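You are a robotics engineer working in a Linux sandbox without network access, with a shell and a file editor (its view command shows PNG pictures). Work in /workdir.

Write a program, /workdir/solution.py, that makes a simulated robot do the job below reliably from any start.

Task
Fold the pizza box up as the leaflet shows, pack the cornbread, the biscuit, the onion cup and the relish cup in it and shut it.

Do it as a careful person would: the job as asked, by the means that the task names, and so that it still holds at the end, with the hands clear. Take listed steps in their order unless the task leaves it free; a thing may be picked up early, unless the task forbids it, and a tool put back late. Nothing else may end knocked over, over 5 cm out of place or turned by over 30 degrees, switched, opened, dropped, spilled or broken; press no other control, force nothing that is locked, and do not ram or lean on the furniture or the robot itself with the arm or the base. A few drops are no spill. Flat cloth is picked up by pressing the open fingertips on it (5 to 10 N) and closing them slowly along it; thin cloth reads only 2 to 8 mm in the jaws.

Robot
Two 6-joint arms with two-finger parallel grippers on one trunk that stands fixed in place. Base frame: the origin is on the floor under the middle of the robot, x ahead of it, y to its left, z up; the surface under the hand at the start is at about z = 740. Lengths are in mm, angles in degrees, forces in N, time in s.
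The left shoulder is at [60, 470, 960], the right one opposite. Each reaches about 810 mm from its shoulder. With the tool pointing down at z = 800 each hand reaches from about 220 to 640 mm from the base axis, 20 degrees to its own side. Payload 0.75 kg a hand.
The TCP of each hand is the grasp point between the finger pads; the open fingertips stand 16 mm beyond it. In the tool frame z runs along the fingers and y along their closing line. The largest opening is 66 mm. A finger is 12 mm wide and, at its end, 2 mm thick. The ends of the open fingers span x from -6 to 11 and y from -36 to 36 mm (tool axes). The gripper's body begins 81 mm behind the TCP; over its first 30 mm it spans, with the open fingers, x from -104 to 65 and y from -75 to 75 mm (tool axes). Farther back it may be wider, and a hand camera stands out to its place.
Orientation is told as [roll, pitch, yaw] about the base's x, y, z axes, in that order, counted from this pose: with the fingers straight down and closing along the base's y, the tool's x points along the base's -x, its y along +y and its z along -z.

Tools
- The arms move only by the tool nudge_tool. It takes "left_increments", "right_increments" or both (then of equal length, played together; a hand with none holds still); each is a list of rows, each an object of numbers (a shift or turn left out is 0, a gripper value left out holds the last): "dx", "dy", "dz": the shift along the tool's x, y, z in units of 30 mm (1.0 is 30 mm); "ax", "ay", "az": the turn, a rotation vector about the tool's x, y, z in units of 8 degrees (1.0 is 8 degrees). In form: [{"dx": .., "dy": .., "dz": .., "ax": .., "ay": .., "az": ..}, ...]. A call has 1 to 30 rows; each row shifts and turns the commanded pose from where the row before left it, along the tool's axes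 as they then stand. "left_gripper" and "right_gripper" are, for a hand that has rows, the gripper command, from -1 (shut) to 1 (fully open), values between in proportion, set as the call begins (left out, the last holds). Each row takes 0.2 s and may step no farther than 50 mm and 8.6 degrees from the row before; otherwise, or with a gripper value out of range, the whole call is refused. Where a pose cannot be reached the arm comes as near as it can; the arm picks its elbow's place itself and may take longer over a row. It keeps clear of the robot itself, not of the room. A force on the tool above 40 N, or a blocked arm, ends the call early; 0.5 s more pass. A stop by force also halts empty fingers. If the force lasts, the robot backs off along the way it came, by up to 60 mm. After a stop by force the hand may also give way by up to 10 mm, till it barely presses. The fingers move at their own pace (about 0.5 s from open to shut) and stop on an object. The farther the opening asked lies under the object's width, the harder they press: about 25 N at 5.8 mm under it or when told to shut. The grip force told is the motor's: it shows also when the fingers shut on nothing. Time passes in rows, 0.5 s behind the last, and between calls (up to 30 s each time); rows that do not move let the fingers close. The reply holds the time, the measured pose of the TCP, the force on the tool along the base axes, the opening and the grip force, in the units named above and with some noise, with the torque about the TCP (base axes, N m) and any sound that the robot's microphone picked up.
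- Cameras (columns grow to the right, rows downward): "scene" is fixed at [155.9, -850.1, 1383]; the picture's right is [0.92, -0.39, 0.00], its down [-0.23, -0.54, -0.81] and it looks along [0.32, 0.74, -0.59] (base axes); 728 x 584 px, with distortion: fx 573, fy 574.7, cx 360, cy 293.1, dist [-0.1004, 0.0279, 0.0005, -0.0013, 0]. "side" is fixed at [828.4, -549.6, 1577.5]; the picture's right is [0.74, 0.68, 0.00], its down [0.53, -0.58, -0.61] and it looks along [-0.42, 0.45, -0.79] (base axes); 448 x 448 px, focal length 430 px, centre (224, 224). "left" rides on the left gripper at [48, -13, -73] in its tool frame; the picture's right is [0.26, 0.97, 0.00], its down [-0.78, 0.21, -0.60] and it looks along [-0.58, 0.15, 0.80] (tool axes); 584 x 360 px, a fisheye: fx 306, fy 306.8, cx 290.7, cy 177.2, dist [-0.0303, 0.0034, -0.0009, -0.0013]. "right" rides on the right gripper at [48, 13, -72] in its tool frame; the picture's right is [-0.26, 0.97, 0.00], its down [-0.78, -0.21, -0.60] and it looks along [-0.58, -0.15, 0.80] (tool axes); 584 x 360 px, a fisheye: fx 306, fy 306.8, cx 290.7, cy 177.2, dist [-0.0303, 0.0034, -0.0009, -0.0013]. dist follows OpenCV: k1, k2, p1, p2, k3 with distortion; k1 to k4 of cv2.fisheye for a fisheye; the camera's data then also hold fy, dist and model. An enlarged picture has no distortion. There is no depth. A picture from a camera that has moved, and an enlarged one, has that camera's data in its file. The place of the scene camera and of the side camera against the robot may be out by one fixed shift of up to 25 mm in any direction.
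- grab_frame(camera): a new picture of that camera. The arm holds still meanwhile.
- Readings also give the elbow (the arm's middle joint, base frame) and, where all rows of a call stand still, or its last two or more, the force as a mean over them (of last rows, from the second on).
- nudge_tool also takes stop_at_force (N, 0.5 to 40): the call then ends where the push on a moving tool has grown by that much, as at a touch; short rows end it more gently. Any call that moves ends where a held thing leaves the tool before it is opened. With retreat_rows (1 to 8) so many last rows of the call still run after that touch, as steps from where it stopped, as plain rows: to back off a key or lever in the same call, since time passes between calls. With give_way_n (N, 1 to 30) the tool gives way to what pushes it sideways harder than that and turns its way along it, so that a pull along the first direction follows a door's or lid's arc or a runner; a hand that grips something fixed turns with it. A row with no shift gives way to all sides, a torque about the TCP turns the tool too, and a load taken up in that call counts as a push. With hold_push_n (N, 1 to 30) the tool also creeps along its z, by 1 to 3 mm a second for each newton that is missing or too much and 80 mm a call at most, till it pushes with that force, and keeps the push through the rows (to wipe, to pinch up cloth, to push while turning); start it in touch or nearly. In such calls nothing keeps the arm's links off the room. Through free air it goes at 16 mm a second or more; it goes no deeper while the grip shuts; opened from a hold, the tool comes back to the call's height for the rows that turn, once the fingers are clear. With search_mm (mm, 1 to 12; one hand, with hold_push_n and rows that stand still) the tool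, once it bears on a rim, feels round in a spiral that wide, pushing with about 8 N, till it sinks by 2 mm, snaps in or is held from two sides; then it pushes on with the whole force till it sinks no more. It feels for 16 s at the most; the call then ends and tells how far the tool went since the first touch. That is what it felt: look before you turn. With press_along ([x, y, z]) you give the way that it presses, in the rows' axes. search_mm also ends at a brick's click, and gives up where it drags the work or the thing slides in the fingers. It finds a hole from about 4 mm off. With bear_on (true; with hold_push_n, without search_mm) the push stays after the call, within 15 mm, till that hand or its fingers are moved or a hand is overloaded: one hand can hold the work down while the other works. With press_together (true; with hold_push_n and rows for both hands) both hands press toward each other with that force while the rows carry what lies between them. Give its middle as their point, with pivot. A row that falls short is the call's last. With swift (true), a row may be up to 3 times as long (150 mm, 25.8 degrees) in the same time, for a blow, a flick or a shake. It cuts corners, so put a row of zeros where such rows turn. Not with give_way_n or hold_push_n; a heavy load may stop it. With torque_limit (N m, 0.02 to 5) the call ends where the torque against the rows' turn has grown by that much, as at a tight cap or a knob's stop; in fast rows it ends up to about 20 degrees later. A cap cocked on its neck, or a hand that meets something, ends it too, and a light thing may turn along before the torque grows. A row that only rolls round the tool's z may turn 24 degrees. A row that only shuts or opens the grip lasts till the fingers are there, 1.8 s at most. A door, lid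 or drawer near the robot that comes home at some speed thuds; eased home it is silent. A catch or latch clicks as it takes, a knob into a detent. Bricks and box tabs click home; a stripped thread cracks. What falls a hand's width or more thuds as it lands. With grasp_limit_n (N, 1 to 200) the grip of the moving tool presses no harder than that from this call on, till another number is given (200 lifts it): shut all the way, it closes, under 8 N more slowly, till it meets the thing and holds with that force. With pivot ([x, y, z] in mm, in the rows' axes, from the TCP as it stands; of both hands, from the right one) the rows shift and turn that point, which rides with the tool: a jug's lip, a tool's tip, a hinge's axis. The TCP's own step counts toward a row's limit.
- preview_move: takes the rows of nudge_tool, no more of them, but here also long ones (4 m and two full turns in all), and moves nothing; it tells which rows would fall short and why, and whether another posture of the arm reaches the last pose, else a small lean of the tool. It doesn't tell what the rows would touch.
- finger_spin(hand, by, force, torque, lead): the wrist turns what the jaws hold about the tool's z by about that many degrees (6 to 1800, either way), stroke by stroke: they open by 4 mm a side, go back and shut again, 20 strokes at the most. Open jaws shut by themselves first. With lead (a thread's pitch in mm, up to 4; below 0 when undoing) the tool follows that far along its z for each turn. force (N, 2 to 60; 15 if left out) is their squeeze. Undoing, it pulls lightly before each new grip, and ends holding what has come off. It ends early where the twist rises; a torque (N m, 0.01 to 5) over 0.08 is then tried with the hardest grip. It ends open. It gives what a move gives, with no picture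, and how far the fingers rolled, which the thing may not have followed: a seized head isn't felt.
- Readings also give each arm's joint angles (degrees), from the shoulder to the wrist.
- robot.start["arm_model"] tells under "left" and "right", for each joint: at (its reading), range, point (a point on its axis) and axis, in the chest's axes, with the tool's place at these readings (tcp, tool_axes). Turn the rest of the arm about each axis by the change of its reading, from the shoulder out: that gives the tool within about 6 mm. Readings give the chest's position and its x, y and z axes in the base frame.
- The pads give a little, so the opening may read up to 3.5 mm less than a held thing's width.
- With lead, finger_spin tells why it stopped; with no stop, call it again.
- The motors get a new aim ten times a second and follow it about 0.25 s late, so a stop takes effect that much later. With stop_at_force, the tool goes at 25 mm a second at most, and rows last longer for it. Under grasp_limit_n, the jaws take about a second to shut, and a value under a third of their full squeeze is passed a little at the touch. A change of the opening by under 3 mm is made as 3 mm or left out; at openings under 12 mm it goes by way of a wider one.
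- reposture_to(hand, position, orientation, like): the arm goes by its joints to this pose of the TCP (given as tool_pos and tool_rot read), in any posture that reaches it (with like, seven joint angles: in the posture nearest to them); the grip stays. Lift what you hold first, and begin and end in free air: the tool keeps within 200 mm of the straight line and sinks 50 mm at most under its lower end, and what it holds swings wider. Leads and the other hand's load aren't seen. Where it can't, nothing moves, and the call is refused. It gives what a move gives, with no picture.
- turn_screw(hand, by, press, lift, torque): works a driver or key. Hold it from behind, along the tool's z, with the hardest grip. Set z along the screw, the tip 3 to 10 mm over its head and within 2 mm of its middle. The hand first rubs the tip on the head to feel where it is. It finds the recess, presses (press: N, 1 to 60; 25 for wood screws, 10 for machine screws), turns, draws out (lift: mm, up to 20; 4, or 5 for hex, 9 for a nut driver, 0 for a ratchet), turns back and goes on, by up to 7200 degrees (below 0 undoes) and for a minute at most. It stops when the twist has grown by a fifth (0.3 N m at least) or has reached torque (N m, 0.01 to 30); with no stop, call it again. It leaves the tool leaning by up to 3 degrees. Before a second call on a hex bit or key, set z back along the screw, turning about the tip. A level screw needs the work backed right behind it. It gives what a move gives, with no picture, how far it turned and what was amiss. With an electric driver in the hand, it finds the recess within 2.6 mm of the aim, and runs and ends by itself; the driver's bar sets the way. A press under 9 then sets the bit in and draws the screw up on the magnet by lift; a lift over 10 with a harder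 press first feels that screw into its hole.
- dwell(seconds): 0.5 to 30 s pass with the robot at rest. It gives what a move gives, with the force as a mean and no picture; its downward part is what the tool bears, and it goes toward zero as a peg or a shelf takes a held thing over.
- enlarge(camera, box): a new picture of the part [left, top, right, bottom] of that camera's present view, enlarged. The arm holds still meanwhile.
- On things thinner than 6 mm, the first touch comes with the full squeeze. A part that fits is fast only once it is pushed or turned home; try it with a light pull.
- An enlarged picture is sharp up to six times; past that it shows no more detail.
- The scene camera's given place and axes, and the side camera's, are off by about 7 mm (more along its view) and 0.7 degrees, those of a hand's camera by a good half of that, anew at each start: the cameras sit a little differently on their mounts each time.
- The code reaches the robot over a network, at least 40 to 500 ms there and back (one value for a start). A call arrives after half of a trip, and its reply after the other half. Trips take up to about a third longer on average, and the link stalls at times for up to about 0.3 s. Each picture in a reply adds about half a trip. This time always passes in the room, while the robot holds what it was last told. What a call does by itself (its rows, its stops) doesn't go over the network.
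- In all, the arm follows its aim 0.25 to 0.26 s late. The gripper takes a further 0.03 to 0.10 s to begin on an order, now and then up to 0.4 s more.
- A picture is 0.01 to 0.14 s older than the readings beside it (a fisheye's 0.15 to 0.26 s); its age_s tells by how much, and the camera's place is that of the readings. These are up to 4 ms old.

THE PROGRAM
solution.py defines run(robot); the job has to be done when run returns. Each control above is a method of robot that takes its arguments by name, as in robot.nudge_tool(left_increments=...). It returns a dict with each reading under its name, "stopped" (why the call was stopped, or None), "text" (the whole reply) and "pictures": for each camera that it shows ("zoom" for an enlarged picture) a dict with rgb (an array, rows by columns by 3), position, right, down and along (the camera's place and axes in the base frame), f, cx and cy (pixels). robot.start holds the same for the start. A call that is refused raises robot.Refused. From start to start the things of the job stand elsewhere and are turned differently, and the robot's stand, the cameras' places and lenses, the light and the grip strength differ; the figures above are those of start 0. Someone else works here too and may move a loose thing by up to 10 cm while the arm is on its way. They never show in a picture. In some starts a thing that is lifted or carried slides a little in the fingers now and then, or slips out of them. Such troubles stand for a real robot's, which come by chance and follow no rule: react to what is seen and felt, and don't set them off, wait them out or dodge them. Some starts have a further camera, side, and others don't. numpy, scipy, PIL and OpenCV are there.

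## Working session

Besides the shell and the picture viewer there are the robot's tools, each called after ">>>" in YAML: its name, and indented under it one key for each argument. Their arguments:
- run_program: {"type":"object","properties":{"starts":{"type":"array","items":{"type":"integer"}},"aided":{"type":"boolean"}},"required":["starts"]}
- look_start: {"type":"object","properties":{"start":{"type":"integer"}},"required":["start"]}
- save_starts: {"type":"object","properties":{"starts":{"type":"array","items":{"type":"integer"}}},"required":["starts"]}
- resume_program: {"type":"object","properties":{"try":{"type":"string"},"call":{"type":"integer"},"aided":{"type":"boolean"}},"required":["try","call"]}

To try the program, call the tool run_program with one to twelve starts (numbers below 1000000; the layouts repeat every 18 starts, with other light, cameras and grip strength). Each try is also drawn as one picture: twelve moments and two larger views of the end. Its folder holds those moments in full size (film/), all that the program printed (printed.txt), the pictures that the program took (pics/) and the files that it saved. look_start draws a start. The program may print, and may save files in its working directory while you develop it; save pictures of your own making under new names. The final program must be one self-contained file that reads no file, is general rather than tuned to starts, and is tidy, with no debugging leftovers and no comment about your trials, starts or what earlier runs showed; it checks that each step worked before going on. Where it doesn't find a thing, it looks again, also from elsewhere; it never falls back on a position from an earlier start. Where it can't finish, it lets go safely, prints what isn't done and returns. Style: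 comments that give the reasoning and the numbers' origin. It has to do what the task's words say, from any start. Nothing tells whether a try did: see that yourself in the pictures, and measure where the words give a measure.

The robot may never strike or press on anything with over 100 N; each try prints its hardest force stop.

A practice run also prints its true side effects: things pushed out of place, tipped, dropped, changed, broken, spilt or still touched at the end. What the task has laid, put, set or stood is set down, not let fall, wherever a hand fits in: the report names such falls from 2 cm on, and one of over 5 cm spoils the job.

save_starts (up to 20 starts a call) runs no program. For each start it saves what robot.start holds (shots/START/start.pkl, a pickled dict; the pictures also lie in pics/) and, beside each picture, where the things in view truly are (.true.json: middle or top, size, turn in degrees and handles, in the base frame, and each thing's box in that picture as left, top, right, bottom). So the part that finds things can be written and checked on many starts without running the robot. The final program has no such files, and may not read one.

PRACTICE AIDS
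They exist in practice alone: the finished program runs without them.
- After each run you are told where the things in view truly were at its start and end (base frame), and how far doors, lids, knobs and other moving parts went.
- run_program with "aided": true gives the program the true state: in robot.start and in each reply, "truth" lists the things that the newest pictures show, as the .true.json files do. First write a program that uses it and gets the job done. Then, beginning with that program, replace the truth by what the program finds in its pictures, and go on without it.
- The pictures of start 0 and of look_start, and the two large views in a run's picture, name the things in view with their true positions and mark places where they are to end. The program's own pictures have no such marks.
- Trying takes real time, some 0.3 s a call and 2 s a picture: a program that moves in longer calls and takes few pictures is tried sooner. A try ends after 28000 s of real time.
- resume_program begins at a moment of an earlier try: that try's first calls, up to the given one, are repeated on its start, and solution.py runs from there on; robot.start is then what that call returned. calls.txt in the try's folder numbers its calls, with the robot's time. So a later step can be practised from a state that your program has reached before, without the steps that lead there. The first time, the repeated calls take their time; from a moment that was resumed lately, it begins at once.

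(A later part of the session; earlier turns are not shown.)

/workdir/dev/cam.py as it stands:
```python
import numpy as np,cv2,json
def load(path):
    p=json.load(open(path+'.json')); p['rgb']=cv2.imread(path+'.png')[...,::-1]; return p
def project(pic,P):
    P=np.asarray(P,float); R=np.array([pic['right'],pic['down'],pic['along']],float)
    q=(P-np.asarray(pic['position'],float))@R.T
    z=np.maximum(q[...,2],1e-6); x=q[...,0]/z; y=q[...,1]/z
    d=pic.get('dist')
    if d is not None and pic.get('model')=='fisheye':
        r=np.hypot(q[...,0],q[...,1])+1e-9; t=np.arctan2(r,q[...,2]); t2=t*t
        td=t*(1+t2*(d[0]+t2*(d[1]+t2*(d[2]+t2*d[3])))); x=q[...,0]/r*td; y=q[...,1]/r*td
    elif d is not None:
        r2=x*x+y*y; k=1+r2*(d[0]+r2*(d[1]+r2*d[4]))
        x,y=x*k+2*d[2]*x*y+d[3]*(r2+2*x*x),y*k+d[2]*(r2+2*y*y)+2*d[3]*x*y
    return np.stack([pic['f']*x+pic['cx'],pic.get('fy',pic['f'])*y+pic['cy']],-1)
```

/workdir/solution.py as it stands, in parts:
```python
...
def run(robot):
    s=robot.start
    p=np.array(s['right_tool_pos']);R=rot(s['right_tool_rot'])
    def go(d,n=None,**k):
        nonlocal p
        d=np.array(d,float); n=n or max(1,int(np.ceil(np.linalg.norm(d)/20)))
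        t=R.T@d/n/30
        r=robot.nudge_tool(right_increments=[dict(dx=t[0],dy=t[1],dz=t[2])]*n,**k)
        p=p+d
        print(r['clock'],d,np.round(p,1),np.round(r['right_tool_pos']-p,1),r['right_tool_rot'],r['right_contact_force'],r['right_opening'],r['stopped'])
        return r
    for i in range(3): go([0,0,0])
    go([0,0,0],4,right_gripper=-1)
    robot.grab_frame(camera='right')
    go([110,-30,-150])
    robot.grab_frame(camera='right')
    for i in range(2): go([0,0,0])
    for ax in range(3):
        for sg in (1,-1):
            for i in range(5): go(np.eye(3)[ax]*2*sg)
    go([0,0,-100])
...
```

```bash
cd /workdir
cat > dev/tile.py <<'E'
import sys,cv2,numpy as np,glob,os
def tile(files,cols,w,out):
    ims=[]
    for f in files:
        im=cv2.imread(f) if isinstance(f,str) else f
        im=cv2.resize(im,(w,int(im.shape[0]*w/im.shape[1])),interpolation=cv2.INTER_AREA)
        if isinstance(f,str): cv2.putText(im,os.path.basename(f)[:-4],(3,16),0,.5,(0,255,255),1)
        ims.append(im)
    rows=[]
    for k in range(0,len(ims),cols):
        r=ims[k:k+cols];h=max(i.shape[0] for i in r)
        r=[np.pad(i,((0,h-i.shape[0]),(0,0),(0,0))) for i in r]+[np.zeros((h,w,3),np.uint8)]*(cols-len(r))
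        rows.append(np.hstack(r))
    cv2.imwrite(out,np.vstack(rows))
if __name__=='__main__':
    d=sys.argv[1]
    d=sorted(glob.glob('runs/*'))[-1] if d=='-' else sorted(glob.glob(f'runs/{d}*'))[0]
    fs=sorted(glob.glob(d+'/pics/*.png'))
    sel=sys.argv[4:]
    fs=[f for s in sel for f in fs if s in os.path.basename(f)] if sel else [f for f in fs if '000_' not in f]
    tile(fs,int(sys.argv[2]),int(sys.argv[3]),'pics/t.png')
E
python3 dev/tile.py - 3 500 064 065 066 008 085 086
```

```text
(no output)
```

View /workdir/pics/t.png

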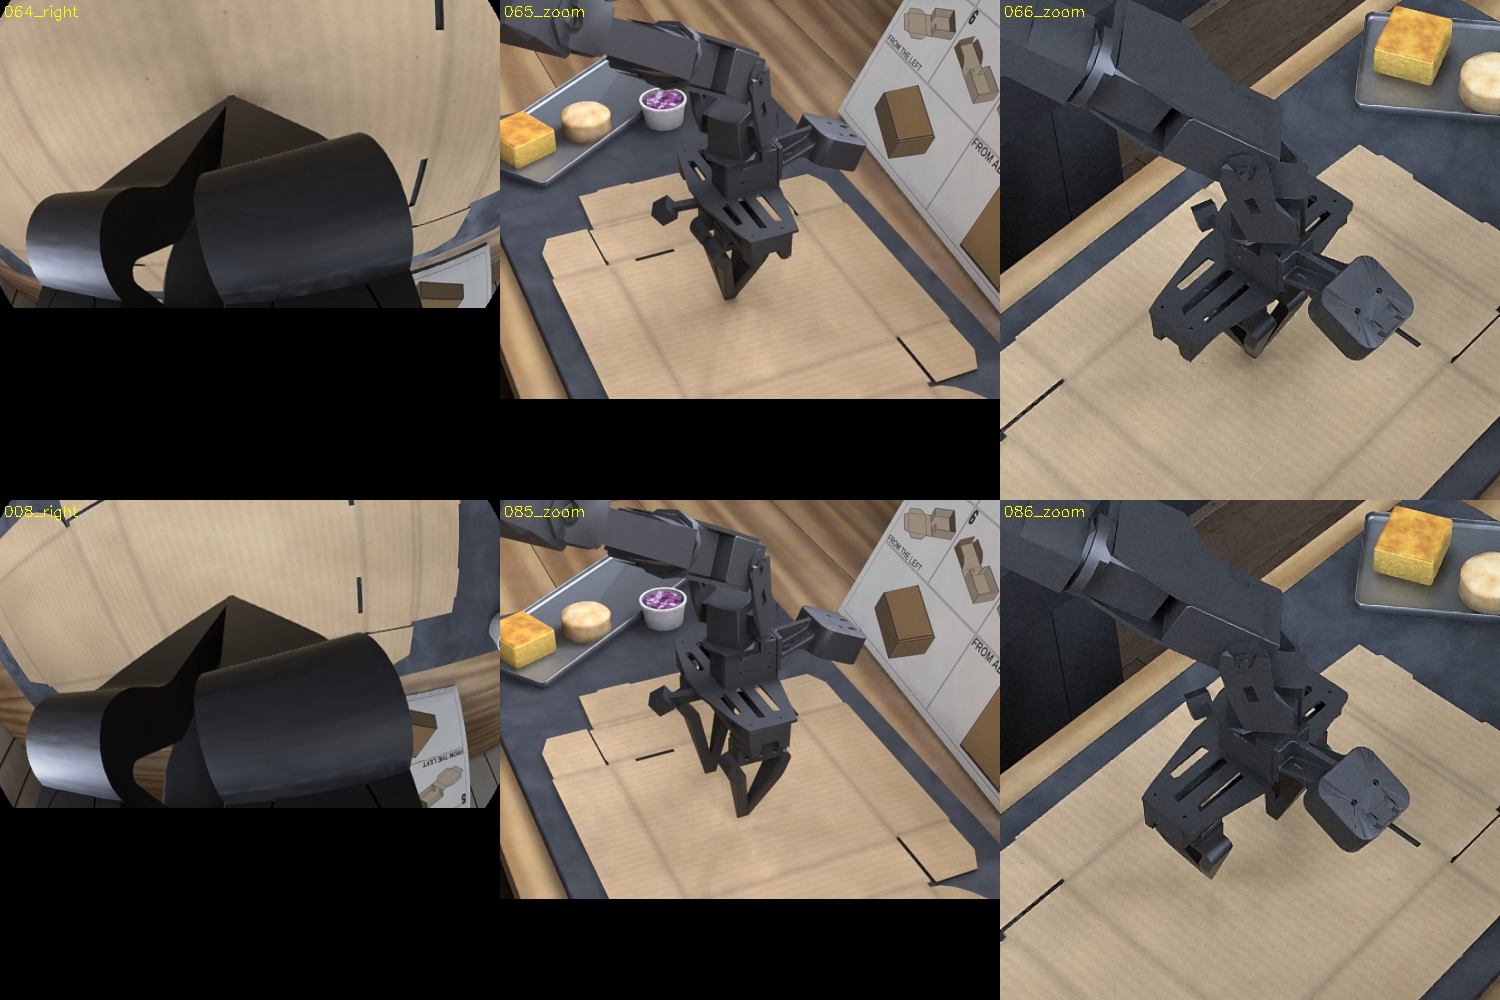

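```bash
cd /workdir
cat > dev/lib0.py <<'E'
import numpy as np, cv2, pickle
from scipy.spatial.transform import Rotation as Ro
A=lambda *v: np.array(v,float)
R0=np.diag([-1.,1,-1])
UP=A(0,0,1)
def rot(r): return Ro.from_euler('xyz',r,degrees=True).as_matrix()@R0
def unit(v): v=np.asarray(v,float); return v/np.linalg.norm(v)
def turn(ax,deg): return Ro.from_rotvec(unit(ax)*np.radians(deg)).as_matrix()
def frame(z,y):
    z=unit(z); y=np.asarray(y,float); y=unit(y-z*(y@z)); return np.stack([np.cross(y,z),y,z],1)
SH={'left':A(60,470,960),'right':A(60,-470,960)}
L1,L2,L3=305.9,300.,199.7
LO=np.radians([-175,-104+11.2,2-11.2+0,-175,-105,-175]);HI=np.radians([175,70+11.2,178,175,126,175])
def Rz(a): c,s=np.cos(a),np.sin(a); return np.array([[c,-s,0],[s,c,0],[0,0,1]])
def Ry(a): c,s=np.cos(a),np.sin(a); return np.array([[c,0,s],[0,1,0],[-s,0,c]])
def fk(side,q):
    R=Rz(q[0])@Ry(q[1]); p=SH[side]+R[:,2]*L1
    R=R@Ry(q[2]); p=p+R[:,2]*L2
    R=R@Rz(q[3])@Ry(q[4])@Rz(q[5])
    return p+R[:,2]*L3,R
def ik(side,p,R):
    w=p-R[:,2]*L3-SH[side]; d=np.linalg.norm(w)
    c=(d*d-L1*L1-L2*L2)/(2*L1*L2)
    e=np.arccos(np.clip(c,-1,1))
    a=np.arctan2(w[1],w[0]); s=np.arctan2(np.hypot(w[0],w[1]),w[2])-np.arctan2(L2*np.sin(e),L1+L2*np.cos(e))
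    M=(Rz(a)@Ry(s+e)).T@R
    return A(a,s,e,np.arctan2(M[1,2],M[0,2]),np.arccos(np.clip(M[2,2],-1,1)),np.arctan2(M[2,1],-M[2,0]))
def project(pic,P):
    P=np.asarray(P,float); R=np.array([pic['right'],pic['down'],pic['along']],float)
    q=(P-np.asarray(pic['position'],float))@R.T
    z=np.maximum(q[...,2],1e-6); x=q[...,0]/z; y=q[...,1]/z
    d=pic.get('dist')
    if d is not None and pic.get('model')=='fisheye':
        r=np.hypot(q[...,0],q[...,1])+1e-9; t=np.arctan2(r,q[...,2]); t2=t*t
        td=t*(1+t2*(d[0]+t2*(d[1]+t2*(d[2]+t2*d[3])))); x=q[...,0]/r*td; y=q[...,1]/r*td
    elif d is not None:
        r2=x*x+y*y; k=1+r2*(d[0]+r2*(d[1]+r2*d[4]))
        x,y=x*k+2*d[2]*x*y+d[3]*(r2+2*x*x),y*k+d[2]*(r2+2*y*y)+2*d[3]*x*y
    return np.stack([pic['f']*x+pic['cx'],pic.get('fy',pic['f'])*y+pic['cy']],-1)
TIP=A(0,0,16)
np.set_printoptions(precision=1,suppress=True,linewidth=200)
SHORT={'right side':'ns','left side':'fs','right front ear':'nfe','left front ear':'ffe','right back ear':'nbe','left back ear':'fbe','front wall':'fw','wall top':'wt','inner wall':'iw','back wall':'bw','lid':'lid','right lid wing':'nw','left lid wing':'fwg'}
class Bot:
    def __init__(s,robot,cmd=None):
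        s.robot=robot; s.r=robot.start; s.log=[]; s.cams=dict(robot.start.get('pictures',{})); s.n=0
        s.cmd=cmd or {h:s.pose(h) for h in SH}
    def pose(s,h): return np.array(s.r[h+'_tool_pos']),rot(s.r[h+'_tool_rot'])
    def tip(s,h,pt=TIP): p,R=s.pose(h); return p+R@pt
    def line(s,h,goals,pt=TIP,step=25,ang=8):
        p,R=s.cmd[h]; p=p+R@pt; out=[]
        for g,G in goals:
            G=R if G is None else G; g=np.asarray(g,float)
            v=Ro.from_matrix(R.T@G).as_rotvec()
            n=int(max(1,np.ceil(np.linalg.norm(g-p)/step),np.ceil(np.degrees(np.linalg.norm(v))/ang)))
            for k in range(1,n+1):
                Rk=R@Ro.from_rotvec(v*k/n).as_matrix(); out.append((p+(g-p)*k/n-Rk@pt,Rk))
            p,R=g,G
        return out
    def play(s,paths,grip={},**kw):
        n=max(len(v) for v in paths.values())
        for k0 in range(0,n,30):
            args=dict(kw)
            for h,path in paths.items():
                rows=[]; p,R=s.cmd[h]
                for k in range(k0,min(n,k0+30)):
                    g,G=path[min(k,len(path)-1)]
                    d=R.T@(g-p)/30; a=np.degrees(Ro.from_matrix(R.T@G).as_rotvec())/8
                    rows.append(dict(zip(('dx','dy','dz','ax','ay','az'),map(float,np.r_[d,a])))); p,R=g,G
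                s.cmd[h]=(p,R); args[h+'_increments']=rows
                if h in grip: args[h+'_gripper']=float(np.clip(grip[h]/33-1,-1,1))
            s.r=s.robot.nudge_tool(**args); s.n+=1
            s.log.append(dict(n=s.n,paths={h:v[k0:k0+30] for h,v in paths.items()},cmd=dict(s.cmd),r={k:v for k,v in s.r.items() if k!='pictures'}))
            ex=[l for l in s.r['text'].split('\n') if l.split(':')[0] not in s.r and 'allow a turn' not in l]
            if s.r['stopped'] or ex or 'sound' in s.r: print('  !!',s.n,s.r['stopped'],ex,s.r.get('sound'))
        return s.r
    def go(s,h,g,G=None,pt=TIP,step=25,grip=None,**kw):
        return s.play({h:s.line(h,[(g,G)],pt,step)},{} if grip is None else {h:grip},**kw)
    def grip(s,h,w,n=3,**kw): return s.play({h:[s.cmd[h]]*n},{h:w},**kw)
    def grab(s,c):
        r=s.robot.grab_frame(camera=c); s.n+=1; s.cams[c]=r['pictures'][c]; s.last=r
        s.log.append(dict(n=s.n,pic=c,r={k:v for k,v in s.r.items() if k!='pictures'},truth=r.get('truth')))
        return r['pictures'][c]
    def zoom(s,c,P,size):
        if c not in s.cams: s.grab(c)
        pic=s.cams[c]; u,v=project(pic,P); h=size/2*pic['f']/np.linalg.norm(P-pic['position']); H,W=pic['rgb'].shape[:2]
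        r=s.robot.enlarge(camera=c,box=[int(max(0,u-h)),int(max(0,v-h*H/W)),int(min(W,u+h)),int(min(H,v+h*H/W))]); s.n+=1; s.last=r
        return r['pictures']['zoom']
    def truth(s,r=None):
        return {t['name'].replace('pizza box ',''):t for t in (r or s.r).get('truth',[])}
    def show(s,tag,h=None,pt=TIP,r=None):
        T=s.truth(r); b=T.get('pizza box',{})
        o=f"{s.n} {tag} box {b.get('centre')} {b.get('yaw')} t{b.get('tilt')} "+' '.join(f"{SHORT.get(k,k)}={t['now']:.0f}" for k,t in T.items() if abs(t.get('now',0))>0.5)
        if h: 
            p,R=s.cmd[h]; o+=f" | tip {s.tip(h,pt)} lag {s.tip(h,pt)-p-R@pt} F {np.array(s.r[h+'_contact_force'])} o {s.r[h+'_opening']}"
        print(o)
    def end(s):
        pickle.dump(s.log,open('log.pkl','wb')); print('\n'*3000)
def run(robot):
    import traceback
    b=Bot(robot)
    try: main(b)
    except Exception: traceback.print_exc(); print(traceback.format_exc())
    b.end()
E
cat > /tmp/t.py <<'E'
import sys;sys.path.insert(0,'dev')
from lib0 import *
for i in (0,7):
  s=pickle.load(open(f'shots/{i}/start.pkl','rb'))
  for h in SH:
    q=ik(h,np.array(s[h+'_tool_pos']),rot(s[h+'_tool_rot']));print(h,np.degrees(q),s[h+'_joint angles'],fk(h,q)[0])
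print(np.degrees(ik('right',A(329.7, -68.7, 1040.0),rot([-1.0, 27.5, 0.1]))),[48.2, 46.2, 0.0, 25.8, 24.0, 125.4, 58.9])
print(np.degrees(ik('right',A(444.4, -145.1, 770.7),rot([-0.2, 0.4, 0.2]))),[40.1, 44.4, 0.0, 78.3, 0.2, 57.8, 39.7])
E
python3 /tmp/t.py
```

```text
left [-41.3  21.7  72.1   0.   87.4 -41.2] [41.3, 10.5, 0.0, 83.3, 0.1, 87.4, 41.1] [ 367.   200.6 1024.4]
right [52.2 29.1 58.3  0.  93.8 51.9] [52.2, 17.9, 0.0, 69.5, 0.1, 93.9, 51.9] [ 331.9 -118.9 1041. ]
left [48.2 13.4 85.4  0.1 82.8 48. ] [-48.2, 2.2, 0.0, 96.5, -0.2, 82.8, -48.0] [ 301.2  740.  1012.1]
right [51.2 24.3 62.4  0.  94.4 50.9] [51.2, 13.0, 0.0, 73.6, 0.1, 94.4, 50.8] [ 324.2 -141.6 1056.9]
[ 48.2  57.4  14.8  24.  125.3  58.9] [48.2, 46.2, 0.0, 25.8, 24.0, 125.4, 58.9]
[40.2 55.6 67.1  0.1 57.7 39.9] [40.1, 44.4, 0.0, 78.3, 0.2, 57.8, 39.7]
```

```bash
cd /workdir; cat > dev/e1.py <<'E'
def main(b):
    C=np.array(b.truth()['pizza box']['centre'])
    cam=b.cams['side']['position']
    if abs(C[1]+150)<2:
        P=C+A(0,20,90); v=unit(P-cam); z=unit(-UP+v*v[2]); 
        y=np.cross(z,v); y=y*np.sign(y[1])
        b.go('right',P,frame(z,y)); b.zoom('side',b.tip('right',A(0,0,-45)),230); b.zoom('side',b.tip('right',A(0,33,0)),60)
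        b.go('right',P,frame(z,v)); b.zoom('side',b.tip('right',A(0,0,-80)),280); b.zoom('side',b.tip('right',A(0,0,-20)),100)
    rng=np.random.default_rng(1)
    for h,o in (('right','left'),('left','right')):
        sg=1 if h=='left' else -1
        b.go(o,A(330,-sg*450,1000),R0)
        k=0
        while k<14:
            P=C+A(rng.uniform(-120,60),rng.uniform(-300,60) if h=='right' else rng.uniform(0,200),rng.uniform(50,160))
            z=unit(A(rng.uniform(-.3,.6),rng.uniform(-.8,.8),-1)); a=rng.uniform(-.5,1.7)*-sg
            R=frame(z,A(-np.sin(a),np.cos(a),0)); q=np.degrees(ik(h,P-R@TIP,R))
            if q[2]<20 or q[4]<20 or q[4]>115 or q[1]>78 or abs(q[3])>100: continue
            k+=1; b.go(h,P,R); b.grip(h,66,1); b.grab(h)
E
cat dev/lib0.py dev/e1.py > solution.py
```

```text
(no output)
```

>>> run_program:
  starts: [0,1,2]
  aided: true

```text
start 0: the program ran to its end; ended at 107 s after 92 calls; force stops 0; side effects: none; picture: runs/005_start0/film.png
truly, at the start (base frame, mm): pizza box middle [452.0, -150.0, 753.0], turned -179.0 degrees; cornbread middle [334.0, 158.0, 770.0], turned -68.0 degrees; pizza box inside top [452.0, -151.0, 755.0], turned -179.0 degrees; biscuit middle [406.0, 170.0, 769.0], turned 103.0 degrees; onion cup middle [490.0, 164.0, 766.0], turned 91.0 degrees; relish cup middle [569.0, 165.0, 766.0], turned 91.0 degrees; sheet pan middle [435.0, 220.0, 757.0], turned 126.0 degrees; pizza box right side middle [334.0, -151.0, 753.0], turned to 0.0 degrees (shut 90.0, open 0.0); pizza box right front ear middle [333.0, -29.0, 753.0], turned to -0.0 degrees (shut 90.0, open 0.0); black packing board middle [453.0, -171.0, 746.0], turned -89.0 degrees; pizza box front wall middle [451.0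, -26.0, 753.0], turned to -0.0 degrees (shut 90.0, open 0.0); pizza box right back ear middle [336.0, -274.0, 753.0], turned to 0.0 degrees (shut 90.0, open 0.0); pizza box inner wall middle [450.0, 33.0, 753.0], turned to 0.0 degrees (shut 90.0, open 0.0); pizza box wall top middle [451.0, 3.0, 753.0], turned to -0.0 degrees (shut 90.0, open 0.0); pizza box back wall middle [454.0, -273.0, 753.0], turned to -0.0 degrees (shut 90.0, open 0.0); pizza box left side middle [570.0, -148.0, 753.0], turned to 0.0 degrees (shut 90.0, open 0.0)
truly, at the end (base frame, mm): pizza box middle [452.0, -150.0, 753.0], turned -179.0 degrees; cornbread middle [334.0, 158.0, 770.0], turned -68.0 degrees; pizza box inside top [452.0, -151.0, 755.0], turned -179.0 degrees; biscuit middle [406.0, 170.0, 769.0], turned 103.0 degrees; onion cup middle [490.0, 164.0, 766.0], turned 91.0 degrees; relish cup middle [569.0, 165.0, 766.0], turned 91.0 degrees; pizza box right front ear middle [333.0, -29.0, 753.0], turned to -0.0 degrees (shut 90.0, open 0.0); pizza box front wall middle [451.0, -26.0, 753.0], turned to -0.0 degrees (shut 90.0, open 0.0); pizza box right side middle [334.0, -151.0, 753.0], turned to 0.0 degrees (shut 90.0, open 0.0); pizza box wall top middle [451.0, 3.0, 753.0], turned to -0.0 degrees (shut 90.0, open 0.0); pizza box inner wall middle [450.0, 33.0, 753.0], turned to 0.0 degrees (shut 90.0, open 0.0); black packing board middle [453.0, -171.0, 746.0], turned -89.0 degrees; pizza box left front ear middle [569.0, -26.0, 753.0], turned to -0.0 degrees (shut 90.0, open 0.0); pizza box right back ear middle [336.0, -274.0, 753.0], turned to 0.0 degrees (shut 90.0, open 0.0); pizza box left side middle [570.0, -148.0, 753.0], turned to 0.0 degrees (shut 90.0,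 open 0.0); pizza box back wall middle [454.0, -273.0, 753.0], turned to -0.0 degrees (shut 90.0, open 0.0)
truly, parts that move: pizza box right side turns from 90 (shut) to 0 (open) degrees: 0 at the start, 0 to 0 on the way, 0 at the end; pizza box right front ear turns from 90 (shut) to 0 (open) degrees: -0 at the start, -0 to -0 on the way, -0 at the end; pizza box front wall turns from 90 (shut) to 0 (open) degrees: -0 at the start, -0 to -0 on the way, -0 at the end; pizza box right back ear turns from 90 (shut) to 0 (open) degrees: 0 at the start, 0 to 0 on the way, 0 at the end; pizza box inner wall turns from 90 (shut) to 0 (open) degrees: 0 at the start, 0 to 0 on the way, 0 at the end; pizza box wall top turns from 90 (shut) to 0 (open) degrees: -0 at the start, -0 to -0 on the way, -0 at the end; pizza box back wall turns from 90 (shut) to 0 (open) degrees: -0 at the start, -0 to -0 on the way, -0 at the end; pizza box left side turns from 90 (shut) to 0 (open) degrees: 0 at the start, 0 to 0 on the way, 0 at the end

start 1: the program ran to its end; ended at 96 s after 86 calls; force stops 0; side effects: none; picture: runs/005_start1/film.png
truly, at the start (base frame, mm): pizza box middle [438.0, -76.0, 753.0], turned 180.0 degrees; cornbread middle [323.0, 236.0, 776.0], turned -88.0 degrees; pizza box inside top [438.0, -78.0, 755.0], turned 180.0 degrees; biscuit middle [397.0, 241.0, 769.0], turned 91.0 degrees; onion cup middle [481.0, 237.0, 766.0], turned 90.0 degrees; relish cup middle [560.0, 236.0, 766.0], turned 90.0 degrees; pizza box right side middle [319.0, -75.0, 753.0], turned to 0.0 degrees (shut 90.0, open 0.0); black packing board middle [437.0, -98.0, 746.0], turned -90.0 degrees; pizza box right front ear middle [321.0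, 47.0, 753.0], turned to -0.0 degrees (shut 90.0, open 0.0); pizza box right back ear middle [319.0, -198.0, 753.0], turned to 0.0 degrees (shut 90.0, open 0.0); pizza box front wall middle [439.0, 47.0, 753.0], turned to 0.0 degrees (shut 90.0, open 0.0); pizza box back wall middle [437.0, -200.0, 753.0], turned to 0.0 degrees (shut 90.0, open 0.0); pizza box wall top middle [439.0, 77.0, 754.0], turned to 0.0 degrees (shut 90.0, open 0.0); pizza box inner wall middle [439.0, 106.0, 754.0], turned to 0.0 degrees (shut 90.0, open 0.0); pizza box left side middle [556.0, -77.0, 753.0], turned to 0.0 degrees (shut 90.0, open 0.0); pizza box left front ear middle [557.0, 45.0, 753.0], turned to -0.0 degrees (shut 90.0, open 0.0)
truly, at the end (base frame, mm): pizza box middle [438.0, -76.0, 753.0], turned 180.0 degrees; cornbread middle [323.0, 236.0, 776.0], turned -88.0 degrees; pizza box inside top [438.0, -78.0, 755.0], turned 180.0 degrees; biscuit middle [397.0, 241.0, 769.0], turned 91.0 degrees; onion cup middle [481.0, 237.0, 766.0], turned 90.0 degrees; relish cup middle [560.0, 236.0, 766.0], turned 90.0 degrees; pizza box right front ear middle [321.0, 47.0, 753.0], turned to -0.0 degrees (shut 90.0, open 0.0); pizza box front wall middle [439.0, 47.0, 753.0], turned to 0.0 degrees (shut 90.0, open 0.0); pizza box wall top middle [439.0, 77.0, 754.0], turned to 0.0 degrees (shut 90.0, open 0.0); pizza box right side middle [319.0, -75.0, 753.0], turned to 0.0 degrees (shut 90.0, open 0.0); pizza box inner wall middle [439.0, 106.0, 754.0], turned to 0.0 degrees (shut 90.0, open 0.0); black packing board middle [437.0, -98.0, 746.0], turned -90.0 degrees; pizza box left front ear middle [557.0, 45.0, 753.0], turned to -0.0 degrees (shut 90.0, open 0.0); pizza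 box right back ear middle [319.0, -198.0, 753.0], turned to 0.0 degrees (shut 90.0, open 0.0); pizza box left side middle [556.0, -77.0, 753.0], turned to 0.0 degrees (shut 90.0, open 0.0); pizza box back wall middle [437.0, -200.0, 753.0], turned to 0.0 degrees (shut 90.0, open 0.0)
truly, parts that move: pizza box right side turns from 90 (shut) to 0 (open) degrees: 0 at the start, 0 to 0 on the way, 0 at the end; pizza box right front ear turns from 90 (shut) to 0 (open) degrees: -0 at the start, -0 to -0 on the way, -0 at the end; pizza box right back ear turns from 90 (shut) to 0 (open) degrees: 0 at the start, 0 to 0 on the way, 0 at the end; pizza box front wall turns from 90 (shut) to 0 (open) degrees: 0 at the start, 0 to 0 on the way, 0 at the end; pizza box back wall turns from 90 (shut) to 0 (open) degrees: 0 at the start, 0 to 0 on the way, 0 at the end; pizza box wall top turns from 90 (shut) to 0 (open) degrees: 0 at the start, 0 to 0 on the way, 0 at the end; pizza box inner wall turns from 90 (shut) to 0 (open) degrees: 0 at the start, 0 to 0 on the way, 0 at the end; pizza box left side turns from 90 (shut) to 0 (open) degrees: 0 at the start, 0 to 0 on the way, 0 at the end

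start 2: the program ran to its end; ended at 104 s after 86 calls; force stops 0; side effects: none; picture: runs/005_start2/film.png
truly, at the start (base frame, mm): pizza box middle [446.0, -103.0, 753.0], turned -179.0 degrees; cornbread middle [321.0, 208.0, 766.0], turned -86.0 degrees; pizza box inside top [446.0, -105.0, 755.0], turned -179.0 degrees; biscuit middle [401.0, 209.0, 765.0], turned 91.0 degrees; onion cup middle [480.0, 211.0, 766.0], turned 91.0 degrees; relish cup middle [561.0, 217.0, 775.0], turned 92.0 degrees; sheet pan middle [469.0, 303.0, 757.0], turned 69.0 degrees; pizza box right side middle [328.0, -106.0, 753.0], turned to -0.0 degrees (shut 90.0, open 0.0); pizza box right front ear middle [325.0, 17.0, 753.0], turned to 0.0 degrees (shut 90.0, open 0.0); pizza box front wall middle [443.0, 20.0, 753.0], turned to 0.0 degrees (shut 90.0, open 0.0); black packing board middle [446.0, -125.0, 746.0], turned -89.0 degrees; pizza box wall top middle [443.0, 50.0, 753.0], turned to 0.0 degrees (shut 90.0, open 0.0); pizza box inner wall middle [442.0, 79.0, 753.0], turned to 0.0 degrees (shut 90.0, open 0.0); pizza box right back ear middle [330.0, -228.0, 753.0], turned to 0.0 degrees (shut 90.0, open 0.0); pizza box back wall middle [448.0, -226.0, 753.0], turned to -0.0 degrees (shut 90.0, open 0.0); pizza box left side middle [564.0, -101.0, 753.0], turned to -0.0 degrees (shut 90.0, open 0.0)
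truly, at the end (base frame, mm): pizza box middle [446.0, -103.0, 753.0], turned -179.0 degrees; cornbread middle [321.0, 208.0, 766.0], turned -86.0 degrees; pizza box inside top [446.0, -105.0, 755.0], turned -179.0 degrees; biscuit middle [401.0, 209.0, 765.0], turned 91.0 degrees; onion cup middle [480.0, 211.0, 766.0], turned 91.0 degrees; relish cup middle [561.0, 217.0, 775.0], turned 92.0 degrees; pizza box right front ear middle [325.0, 17.0, 753.0], turned to 0.0 degrees (shut 90.0, open 0.0); pizza box front wall middle [443.0, 20.0, 753.0], turned to 0.0 degrees (shut 90.0, open 0.0); pizza box wall top middle [443.0, 50.0, 753.0], turned to 0.0 degrees (shut 90.0, open 0.0); pizza box right side middle [328.0, -106.0, 753.0], turned to -0.0 degrees (shut 90.0, open 0.0); pizza box inner wall middle [442.0, 79.0, 753.0], turned to 0.0 degrees (shut 90.0, open 0.0); black packing board middle [446.0, -125.0, 746.0], turned -89.0 degrees; pizza box left front ear middle [561.0, 22.0, 753.0], turned to 0.0 degrees (shut 90.0, open 0.0); pizza box right back ear middle [330.0, -228.0, 753.0], turned to 0.0 degrees (shut 90.0, open 0.0); pizza box left side middle [564.0, -101.0, 753.0], turned to -0.0 degrees (shut 90.0, open 0.0); pizza box back wall middle [448.0, -226.0, 753.0], turned to -0.0 degrees (shut 90.0, open 0.0)
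truly, parts that move: pizza box right side turns from 90 (shut) to 0 (open) degrees: -0 at the start, -0 to -0 on the way, -0 at the end; pizza box right front ear turns from 90 (shut) to 0 (open) degrees: 0 at the start, 0 to 0 on the way, 0 at the end; pizza box front wall turns from 90 (shut) to 0 (open) degrees: 0 at the start, 0 to 0 on the way, 0 at the end; pizza box wall top turns from 90 (shut) to 0 (open) degrees: 0 at the start, 0 to 0 on the way, 0 at the end; pizza box inner wall turns from 90 (shut) to 0 (open) degrees: 0 at the start, 0 to 0 on the way, 0 at the end; pizza box right back ear turns from 90 (shut) to 0 (open) degrees: 0 at the start, 0 to 0 on the way, 0 at the end; pizza box back wall turns from 90 (shut) to 0 (open) degrees: -0 at the start, -0 to -0 on the way, -0 at the end; pizza box left side turns from 90 (shut) to 0 (open) degrees: -0 at the start, -0 to -0 on the way, -0 at the end
```

```bash
cd /workdir; ls runs; for d in runs/00[5-9]*; do grep -v '^$' $d/printed.txt; done; python3 dev/tile.py 005 4 400 zoom
```

```text
002_start0
003_start0
004_start0
005_start0
005_start1
005_start2
```

View /workdir/pics/t.png

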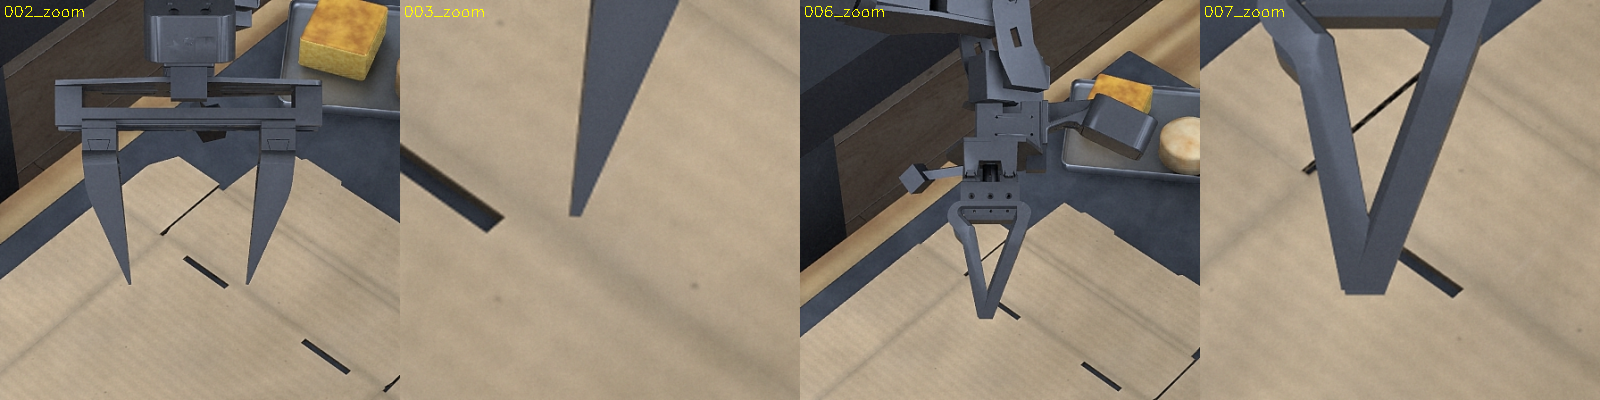

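```bash
cd /workdir
cat > dev/cal.py <<'E'
import sys;sys.path.insert(0,'dev')
from lib0 import *
from cam import load
from scipy.optimize import least_squares
from scipy.ndimage import map_coordinates
import glob,json
half=[(0,208),(33,208),(37,211),(65,211),(69,208),(86,208),(89.5,156),(90,150),None,(94,153),(133,153),(143.5,133),(143.5,94),None,(145,93),(145,-93),None,(143.5,-94),(143.5,-133),(133,-153),(94,-153),None,(98,-158),(105,-163),(115,-173),(124,-187),(133.3,-204),(133.3,-309),(89,-327),None,(83,-333),(70.5,-378),(0,-378)]
def outline(step=6):
    P=[];N=[];I=[]
    for sg in (1,-1):
        for k,(a,b) in enumerate(zip(half,half[1:])):
            if a is None or b is None: continue
            a=A(*a);b=A(*b);L=np.linalg.norm(b-a);n=int(L/step);d=(b-a)/L
            for i in range(n):
                p=a+(b-a)*(i+.5)/n;P.append([sg*p[0],p[1],0]);N.append([-sg*d[1],d[0],0]);I.append(k)
    return np.array(P),np.array(N),np.array(I)
def moved(pic,x):
    D=Ro.from_rotvec(np.radians(x[3:])).as_matrix();p=dict(pic);p['position']=np.array(pic['position'])+x[:3]
    for k in('right','down','along'):p[k]=D@np.array(pic[k])
    return p
def fit(pic,C,yaw,dbg=None):
    P,N,I=outline();Rb=Rz(np.radians(yaw));P=P@Rb.T+C;N=N@Rb.T
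    P[:,2]+=1.5
    im=cv2.GaussianBlur(pic['rgb'].astype(np.float32),(0,0),.7);Rr=im[...,0];warm=(im[...,0]-im[...,2])/(im.sum(-1)+30)
    x=np.zeros(6);H,W=Rr.shape
    for rad in (35,25,15,8,5,4):
        c=moved(pic,x);uv=project(c,P);t=project(c,P+np.cross(UP,N))-uv;n=np.stack([t[:,1],-t[:,0]],1);n/=np.linalg.norm(n,axis=1)[:,None];n*=np.sign(((project(c,P+N)-uv)*n).sum(1))[:,None]
        s=np.arange(-rad-3,rad+3.1,.5);Q=uv[:,None]+n[:,None]*s[None,:,None]
        g=lambda a:map_coordinates(a,[Q[...,1],Q[...,0]],order=1,cval=np.nan)
        r=g(Rr);w=g(warm)
        sc=(r[:,5:-7]-r[:,7:-5]);ok=(w[:,:-12]>.04)&(w[:,12:]<w[:,:-12]-.07)&(r[:,12:]>.22*r[:,:-12])&(r[:,12:]<.75*r[:,:-12])&(g(pic['mask'])[:,6:-6]>.5)
        sc=np.nan_to_num(sc*ok);j=sc.argmax(1);v=sc.max(1)>8
        tg=uv+n*s[6:-6][j][:,None]
        f=lambda x:np.r_[((project(moved(pic,x),P[v])-tg[v])*n[v]).sum(1),x[:3]*.02*rad/4,x[3:]*.05]
        o=least_squares(f,x,loss='cauchy',f_scale=max(.6,rad/6));x=o.x
    e=o.fun[:-6];sd=np.sqrt(np.diag(np.linalg.inv(o.jac.T@o.jac)))
    if dbg is not None:
        d=pic['rgb'][...,::-1].copy()
        for (a,b),vv in zip(project(moved(pic,x),P),v):cv2.circle(d,(int(round(a)),int(round(b))),1,(0,255,0) if vv else (0,0,255),-1)
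        dbg.append(d)
    return x,v.sum(),np.median(abs(e)),sd
if __name__=='__main__':
  out=[]
  masks={}
  for h in SH:
    st=np.array([cv2.imread(f).max(-1) for f in glob.glob(f'runs/005*/pics/*_{h}.png')]);m=(np.percentile(st,80,axis=0)>125).astype(np.uint8)
    masks[h]=cv2.erode(m,np.ones((9,9))).astype(float);cv2.imwrite(f'pics/mask_{h}.png',m*255)
  dbg=[]
  for d in sorted(glob.glob('runs/005*')):
    log=pickle.load(open(d+'/log.pkl','rb'))
    T={t['name']:t for l in log if 'pic' in l for t in l['truth']}
    from_=[];to=[]
    for n,xy in {'right side':(-118.2,0),'left side':(118.2,0),'right front ear':(-118.1,122.5),'left front ear':(118.1,122.5),'right back ear':(-118.1,-122.5),'left back ear':(118.1,-122.5),'front wall':(0,123.1),'back wall':(0,-123.2),'inner wall':(0,182.6),'wall top':(0,153),'right lid wing':(-106.9,-245),'left lid wing':(106.9,-245),'lid':(0,-241)}.items():
        if 'pizza box '+n in T: from_.append(xy);to.append(T['pizza box '+n]['centre'][:2])
    o=least_squares(lambda x:(np.array(from_)@Rz(x[2])[:2,:2].T+x[:2]-to).ravel(),[450,0,0]).x;C=A(o[0],o[1],753.5);yaw=np.degrees(o[2]);print(d,C,yaw,[n for n in T if 'lid' in n])
    for l in log:
        if 'pic' not in l: continue
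        h=l['pic'];pic=load(f"{d}/pics/{l['n']:03d}_{h}");pic['mask']=masks[h];x,n,e,sd=fit(pic,C,yaw,dbg)
        p,R=np.array(l['r'][h+'_tool_pos']),rot(l['r'][h+'_tool_rot']);tip=p+R@TIP
        D=Ro.from_rotvec(np.radians(x[3:])).as_matrix();dt=D@(tip-pic['position'])+pic['position']+x[:3]-tip
        if d.endswith('0'):print(l['n'],h,n,round(e,2),'sd',round(sd[:3].max(),1),'rot(tool)',R.T@x[3:],'tip err',dt,'q',np.degrees(ik(h,p,R)).round())
        out.append(dict(d=d,h=h,x=x,n=n,e=e,sd=sd,p=p,R=R,cam=np.array(pic['position']),dt=dt))
  pickle.dump(out,open('dev/cal.pkl','wb'))
  from tile import tile;tile(dbg[::7],4,380,'pics/t.png')
E
python3 dev/cal.py
```

```text
runs/005_start0 [ 452.3 -149.7  753.5] 0.6720076904221658 ['pizza box lid', 'pizza box left lid wing', 'pizza box right lid wing', 'pizza box lid flap']Traceback (most recent call last):
  File "/workdir/dev/cal.py", line 58, in <module>
    h=l['pic'];pic=load(f"{d}/pics/{l['n']:03d}_{h}");pic['mask']=masks[h];x,n,e,sd=fit(pic,C,yaw,dbg)
                   ~~~~^^^^^^^^^^^^^^^^^^^^^^^^^^^^^^
  File "/workdir/dev/cam.py", line 3, in load
    p=json.load(open(path+'.json')); p['rgb']=cv2.imread(path+'.png')[...,::-1]; return p
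                ~~~~^^^^^^^^^^^^^^
FileNotFoundError: [Errno 2] No such file or directory: 'runs/005_start0/pics/010_right.json'
```

View /workdir/pics/t.png

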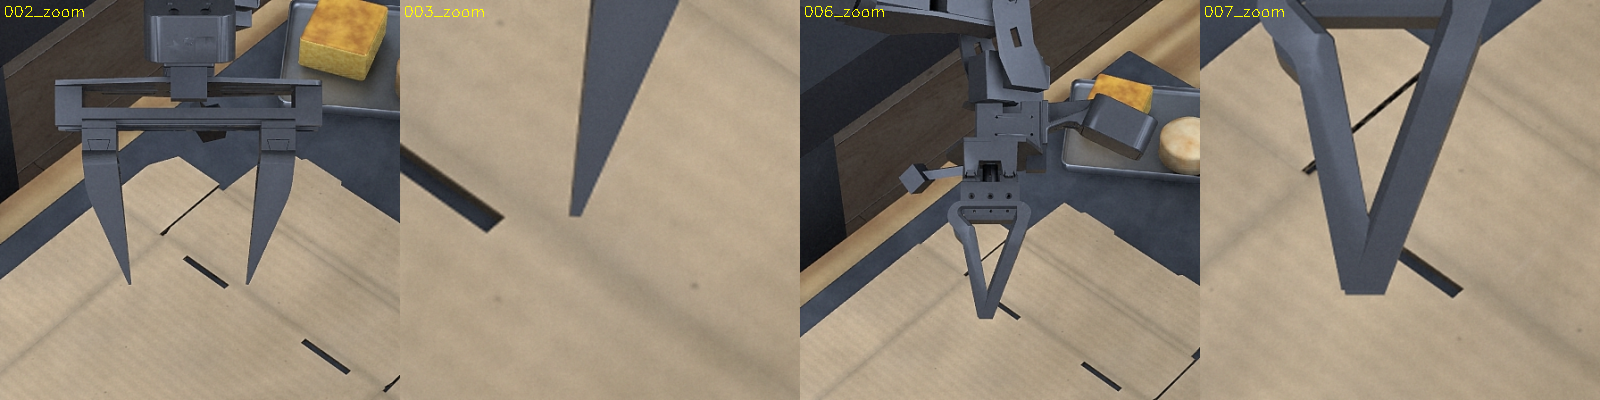

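```bash
cd /workdir; python3 - <<'E'
s=open('dev/cal.py').read()
s=s.replace("    for l in log:\n        if 'pic' not in l","    files=[f[:-4] for f in sorted(glob.glob(d+'/pics/*t.png')) if '000_' not in f]\n    for l in log:\n        if 'pic' not in l")
s=s.replace("""load(f"{d}/pics/{l['n']:03d}_{h}")""","load(files.pop(0))")
open('dev/cal.py','w').write(s)
E
python3 dev/cal.py; head -12 runs/005_start0/calls.txt | tr '\n' ';'; ls runs/005_start0/pics | grep png | head -12 | tr '\n' ' '
```

```text
runs/005_start0 [ 452.3 -149.7  753.5] 0.6720076904221658 ['pizza box lid', 'pizza box left lid wing', 'pizza box right lid wing', 'pizza box lid flap']
10 right 93 0.01 sd 3.3 rot(tool) [-0.  -0.9 -1.6] tip err [ 5.6  8.4 -1.9] q [ 58.  52.  70. -37.  63.  56.]
13 right 93 0.03 sd 3.0 rot(tool) [ 1.2  0.4 -1.6] tip err [-0.6  6.5 -1.5] q [ 10.  43.  72.  25.  77. -37.]
16 right 101 0.03 sd 3.4 rot(tool) [ 0.4 -1.1 -1.5] tip err [ 3.4  3.8 -4.7] q [ 53.  52.  62. -22.  88.  34.]
19 right 163 0.01 sd 1.0 rot(tool) [ 0.7  0.8 -1.8] tip err [-4.4  4.8 -2.3] q [ 21.  16. 105.   0.  62. -74.]
22 right 142 0.01 sd 1.0 rot(tool) [ 0.4  0.6 -2.2] tip err [-2.5  6.3 -1.7] q [  5.  11. 119.  18.  29. -94.]
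25 right 104 0.03 sd 2.2 rot(tool) [ 0.8  0.5 -1.9] tip err [-4.1  5.2 -2.2] q [ 27.  24. 103.  20.  61. -65.]
28 right 137 0.01 sd 1.7 rot(tool) [ 0.7  0.3 -2. ] tip err [-0.3  6.5 -2. ] q [ 17.  19. 100.  -1.  53. -48.]
31 right 112 0.05 sd 1.9 rot(tool) [ 1.  -0.6 -1.5] tip err [-1.1  6.8 -5.2] q [ 61.  39.  79. -31.  78.  -5.]
34 right 152 0.01 sd 1.6 rot(tool) [ 0.5  0.5 -2.2] tip err [-0.5  5.8 -0.6] q [-13.   1. 130.  53.  45. -86.]
37 right 115 0.06 sd 2.0 rot(tool) [ 0.8  0.2 -2.2] tip err [ 1.6  4.5 -1.2] q [-16.  10. 125.  47.  46. -62.]
40 right 95 0.02 sd 2.6 rot(tool) [ 0.4 -1.3 -1.4] tip err [ 2.6  9.1 -3.7] q [ 58.  30.  93. -40.  72.  47.]
43 right 119 0.05 sd 1.1 rot(tool) [ 0.4  0.9 -1.6] tip err [-3.8  5.4 -2. ] q [ 13.  46.  64.  19.  82. -80.]
46 right 62 0.49 sd 5.2 rot(tool) [ 5.7 -6.8  0.6] tip err [ -6.3  40.1 -11.7] q [30. 46. 63. 25. 65. 24.]
49 right 55 0.04 sd 8.2 rot(tool) [ 0.4 -3.  -2.5] tip err [-2.3 -0.8 -4.6] q [11. 37. 74. -8. 80.  1.]
53 left 92 0.02 sd 2.3 rot(tool) [-1.8 -1.4 -1.6] tip err [-3.  -4.2  9.6] q [-68.  70.  23.  23.  92. -45.]
56 left 55 0.07 sd 6.4 rot(tool) [-2.4 -1.  -1.2] tip err [-3.  -0.5  6. ] q [-50.  64.  27.  -2.  86. -32.]
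59 left 97 0.01 sd 0.8 rot(tool) [-1.6 -0.7 -0.4] tip err [-3.4 -1.8  3.5] q [-49.  65.  40. -12.  52. -55.]
62 left 57 0.03 sd 3.6 rot(tool) [-1.  -1.5 -0.8] tip err [-2.9 -5.   9.3] q [-59.  60.  46.  22.  67. -76.]
65 left 94 0.01 sd 3.8 rot(tool) [ 0.3 -0.2  0.7] tip err [ 0.5  1.7 -2. ] q [-50.  66.  39.  -2.  38.  12.]
68 left 171 0.02 sd 0.7 rot(tool) [-1.8  0.4 -0.2] tip err [-3.  -1.6  6.4] q [-67.  62.  46.  22.  56.  15.]
71 left 87 0.08 sd 1.4 rot(tool) [-2.1 -1.1 -1.7] tip err [-0.1 -1.9  8. ] q [-57.  60.  36.   8.  96. -37.]
74 left 94 0.08 sd 1.6 rot(tool) [-2.  -0.5  0.2] tip err [-3.2 -0.   3.2] q [-54.  57.  57.  -3.  55. -20.]
77 left 143 0.01 sd 1.0 rot(tool) [-1.8 -0.8 -0.5] tip err [-2.2 -2.5  8.5] q [-65.  44.  71.  24.  61. -29.]
80 left 158 0.01 sd 2.0 rot(tool) [-0.9  0.7  0.2] tip err [-3.5  2.6  3. ] q [-64.  54.  51.  -3.  45.  26.]
83 left 119 0.01 sd 1.1 rot(tool) [-0.7 -1.   0.1] tip err [-4.9 -3.7  6.1] q [-63.  52.  66.  12.  38. -79.]
86 left 142 0.43 sd 0.6 rot(tool) [-1.1 -1.   0.3] tip err [-5.1 -1.9  4.3] q [-63.  57.  56.   3.  43. -57.]
89 left 105 0.02 sd 0.9 rot(tool) [-1.6  0.   0.2] tip err [-7.3 -1.3  2.1] q [-46.  52.  71. -43.  35. -37.]
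92 left 111 0.01 sd 1.5 rot(tool) [-0.3 -1.4 -0.3] tip err [-3.5 -4.8  7.8] q [-65.  53.  56.  22.  48. -99.]
runs/005_start1 [437.9 -76.3 753.5] -0.45062505313554546 ['pizza box lid', 'pizza box left lid wing', 'pizza box right lid wing', 'pizza box lid flap']
runs/005_start2 [ 445.8 -103.1  753.5] 1.1918410916296387 ['pizza box lid', 'pizza box left lid wing', 'pizza box right lid wing', 'pizza box lid flap']
1 2.5 s nudge_tool;2 2.6 s enlarge;3 2.9 s enlarge;4 6.0 s nudge_tool;5 6.2 s enlarge;6 6.5 s enlarge;7 9.4 s nudge_tool;8 11.3 s nudge_tool;9 12.2 s nudge_tool;10 12.4 s grab_frame;11 15.0 s nudge_tool;12 15.8 s nudge_tool;000_left.png 000_right.png 000_scene.png 000_side.png 002_zoom.png 003_zoom.png 006_zoom.png 007_zoom.png 012_right.png 015_right.png 019_right.png 022_right.png 
```

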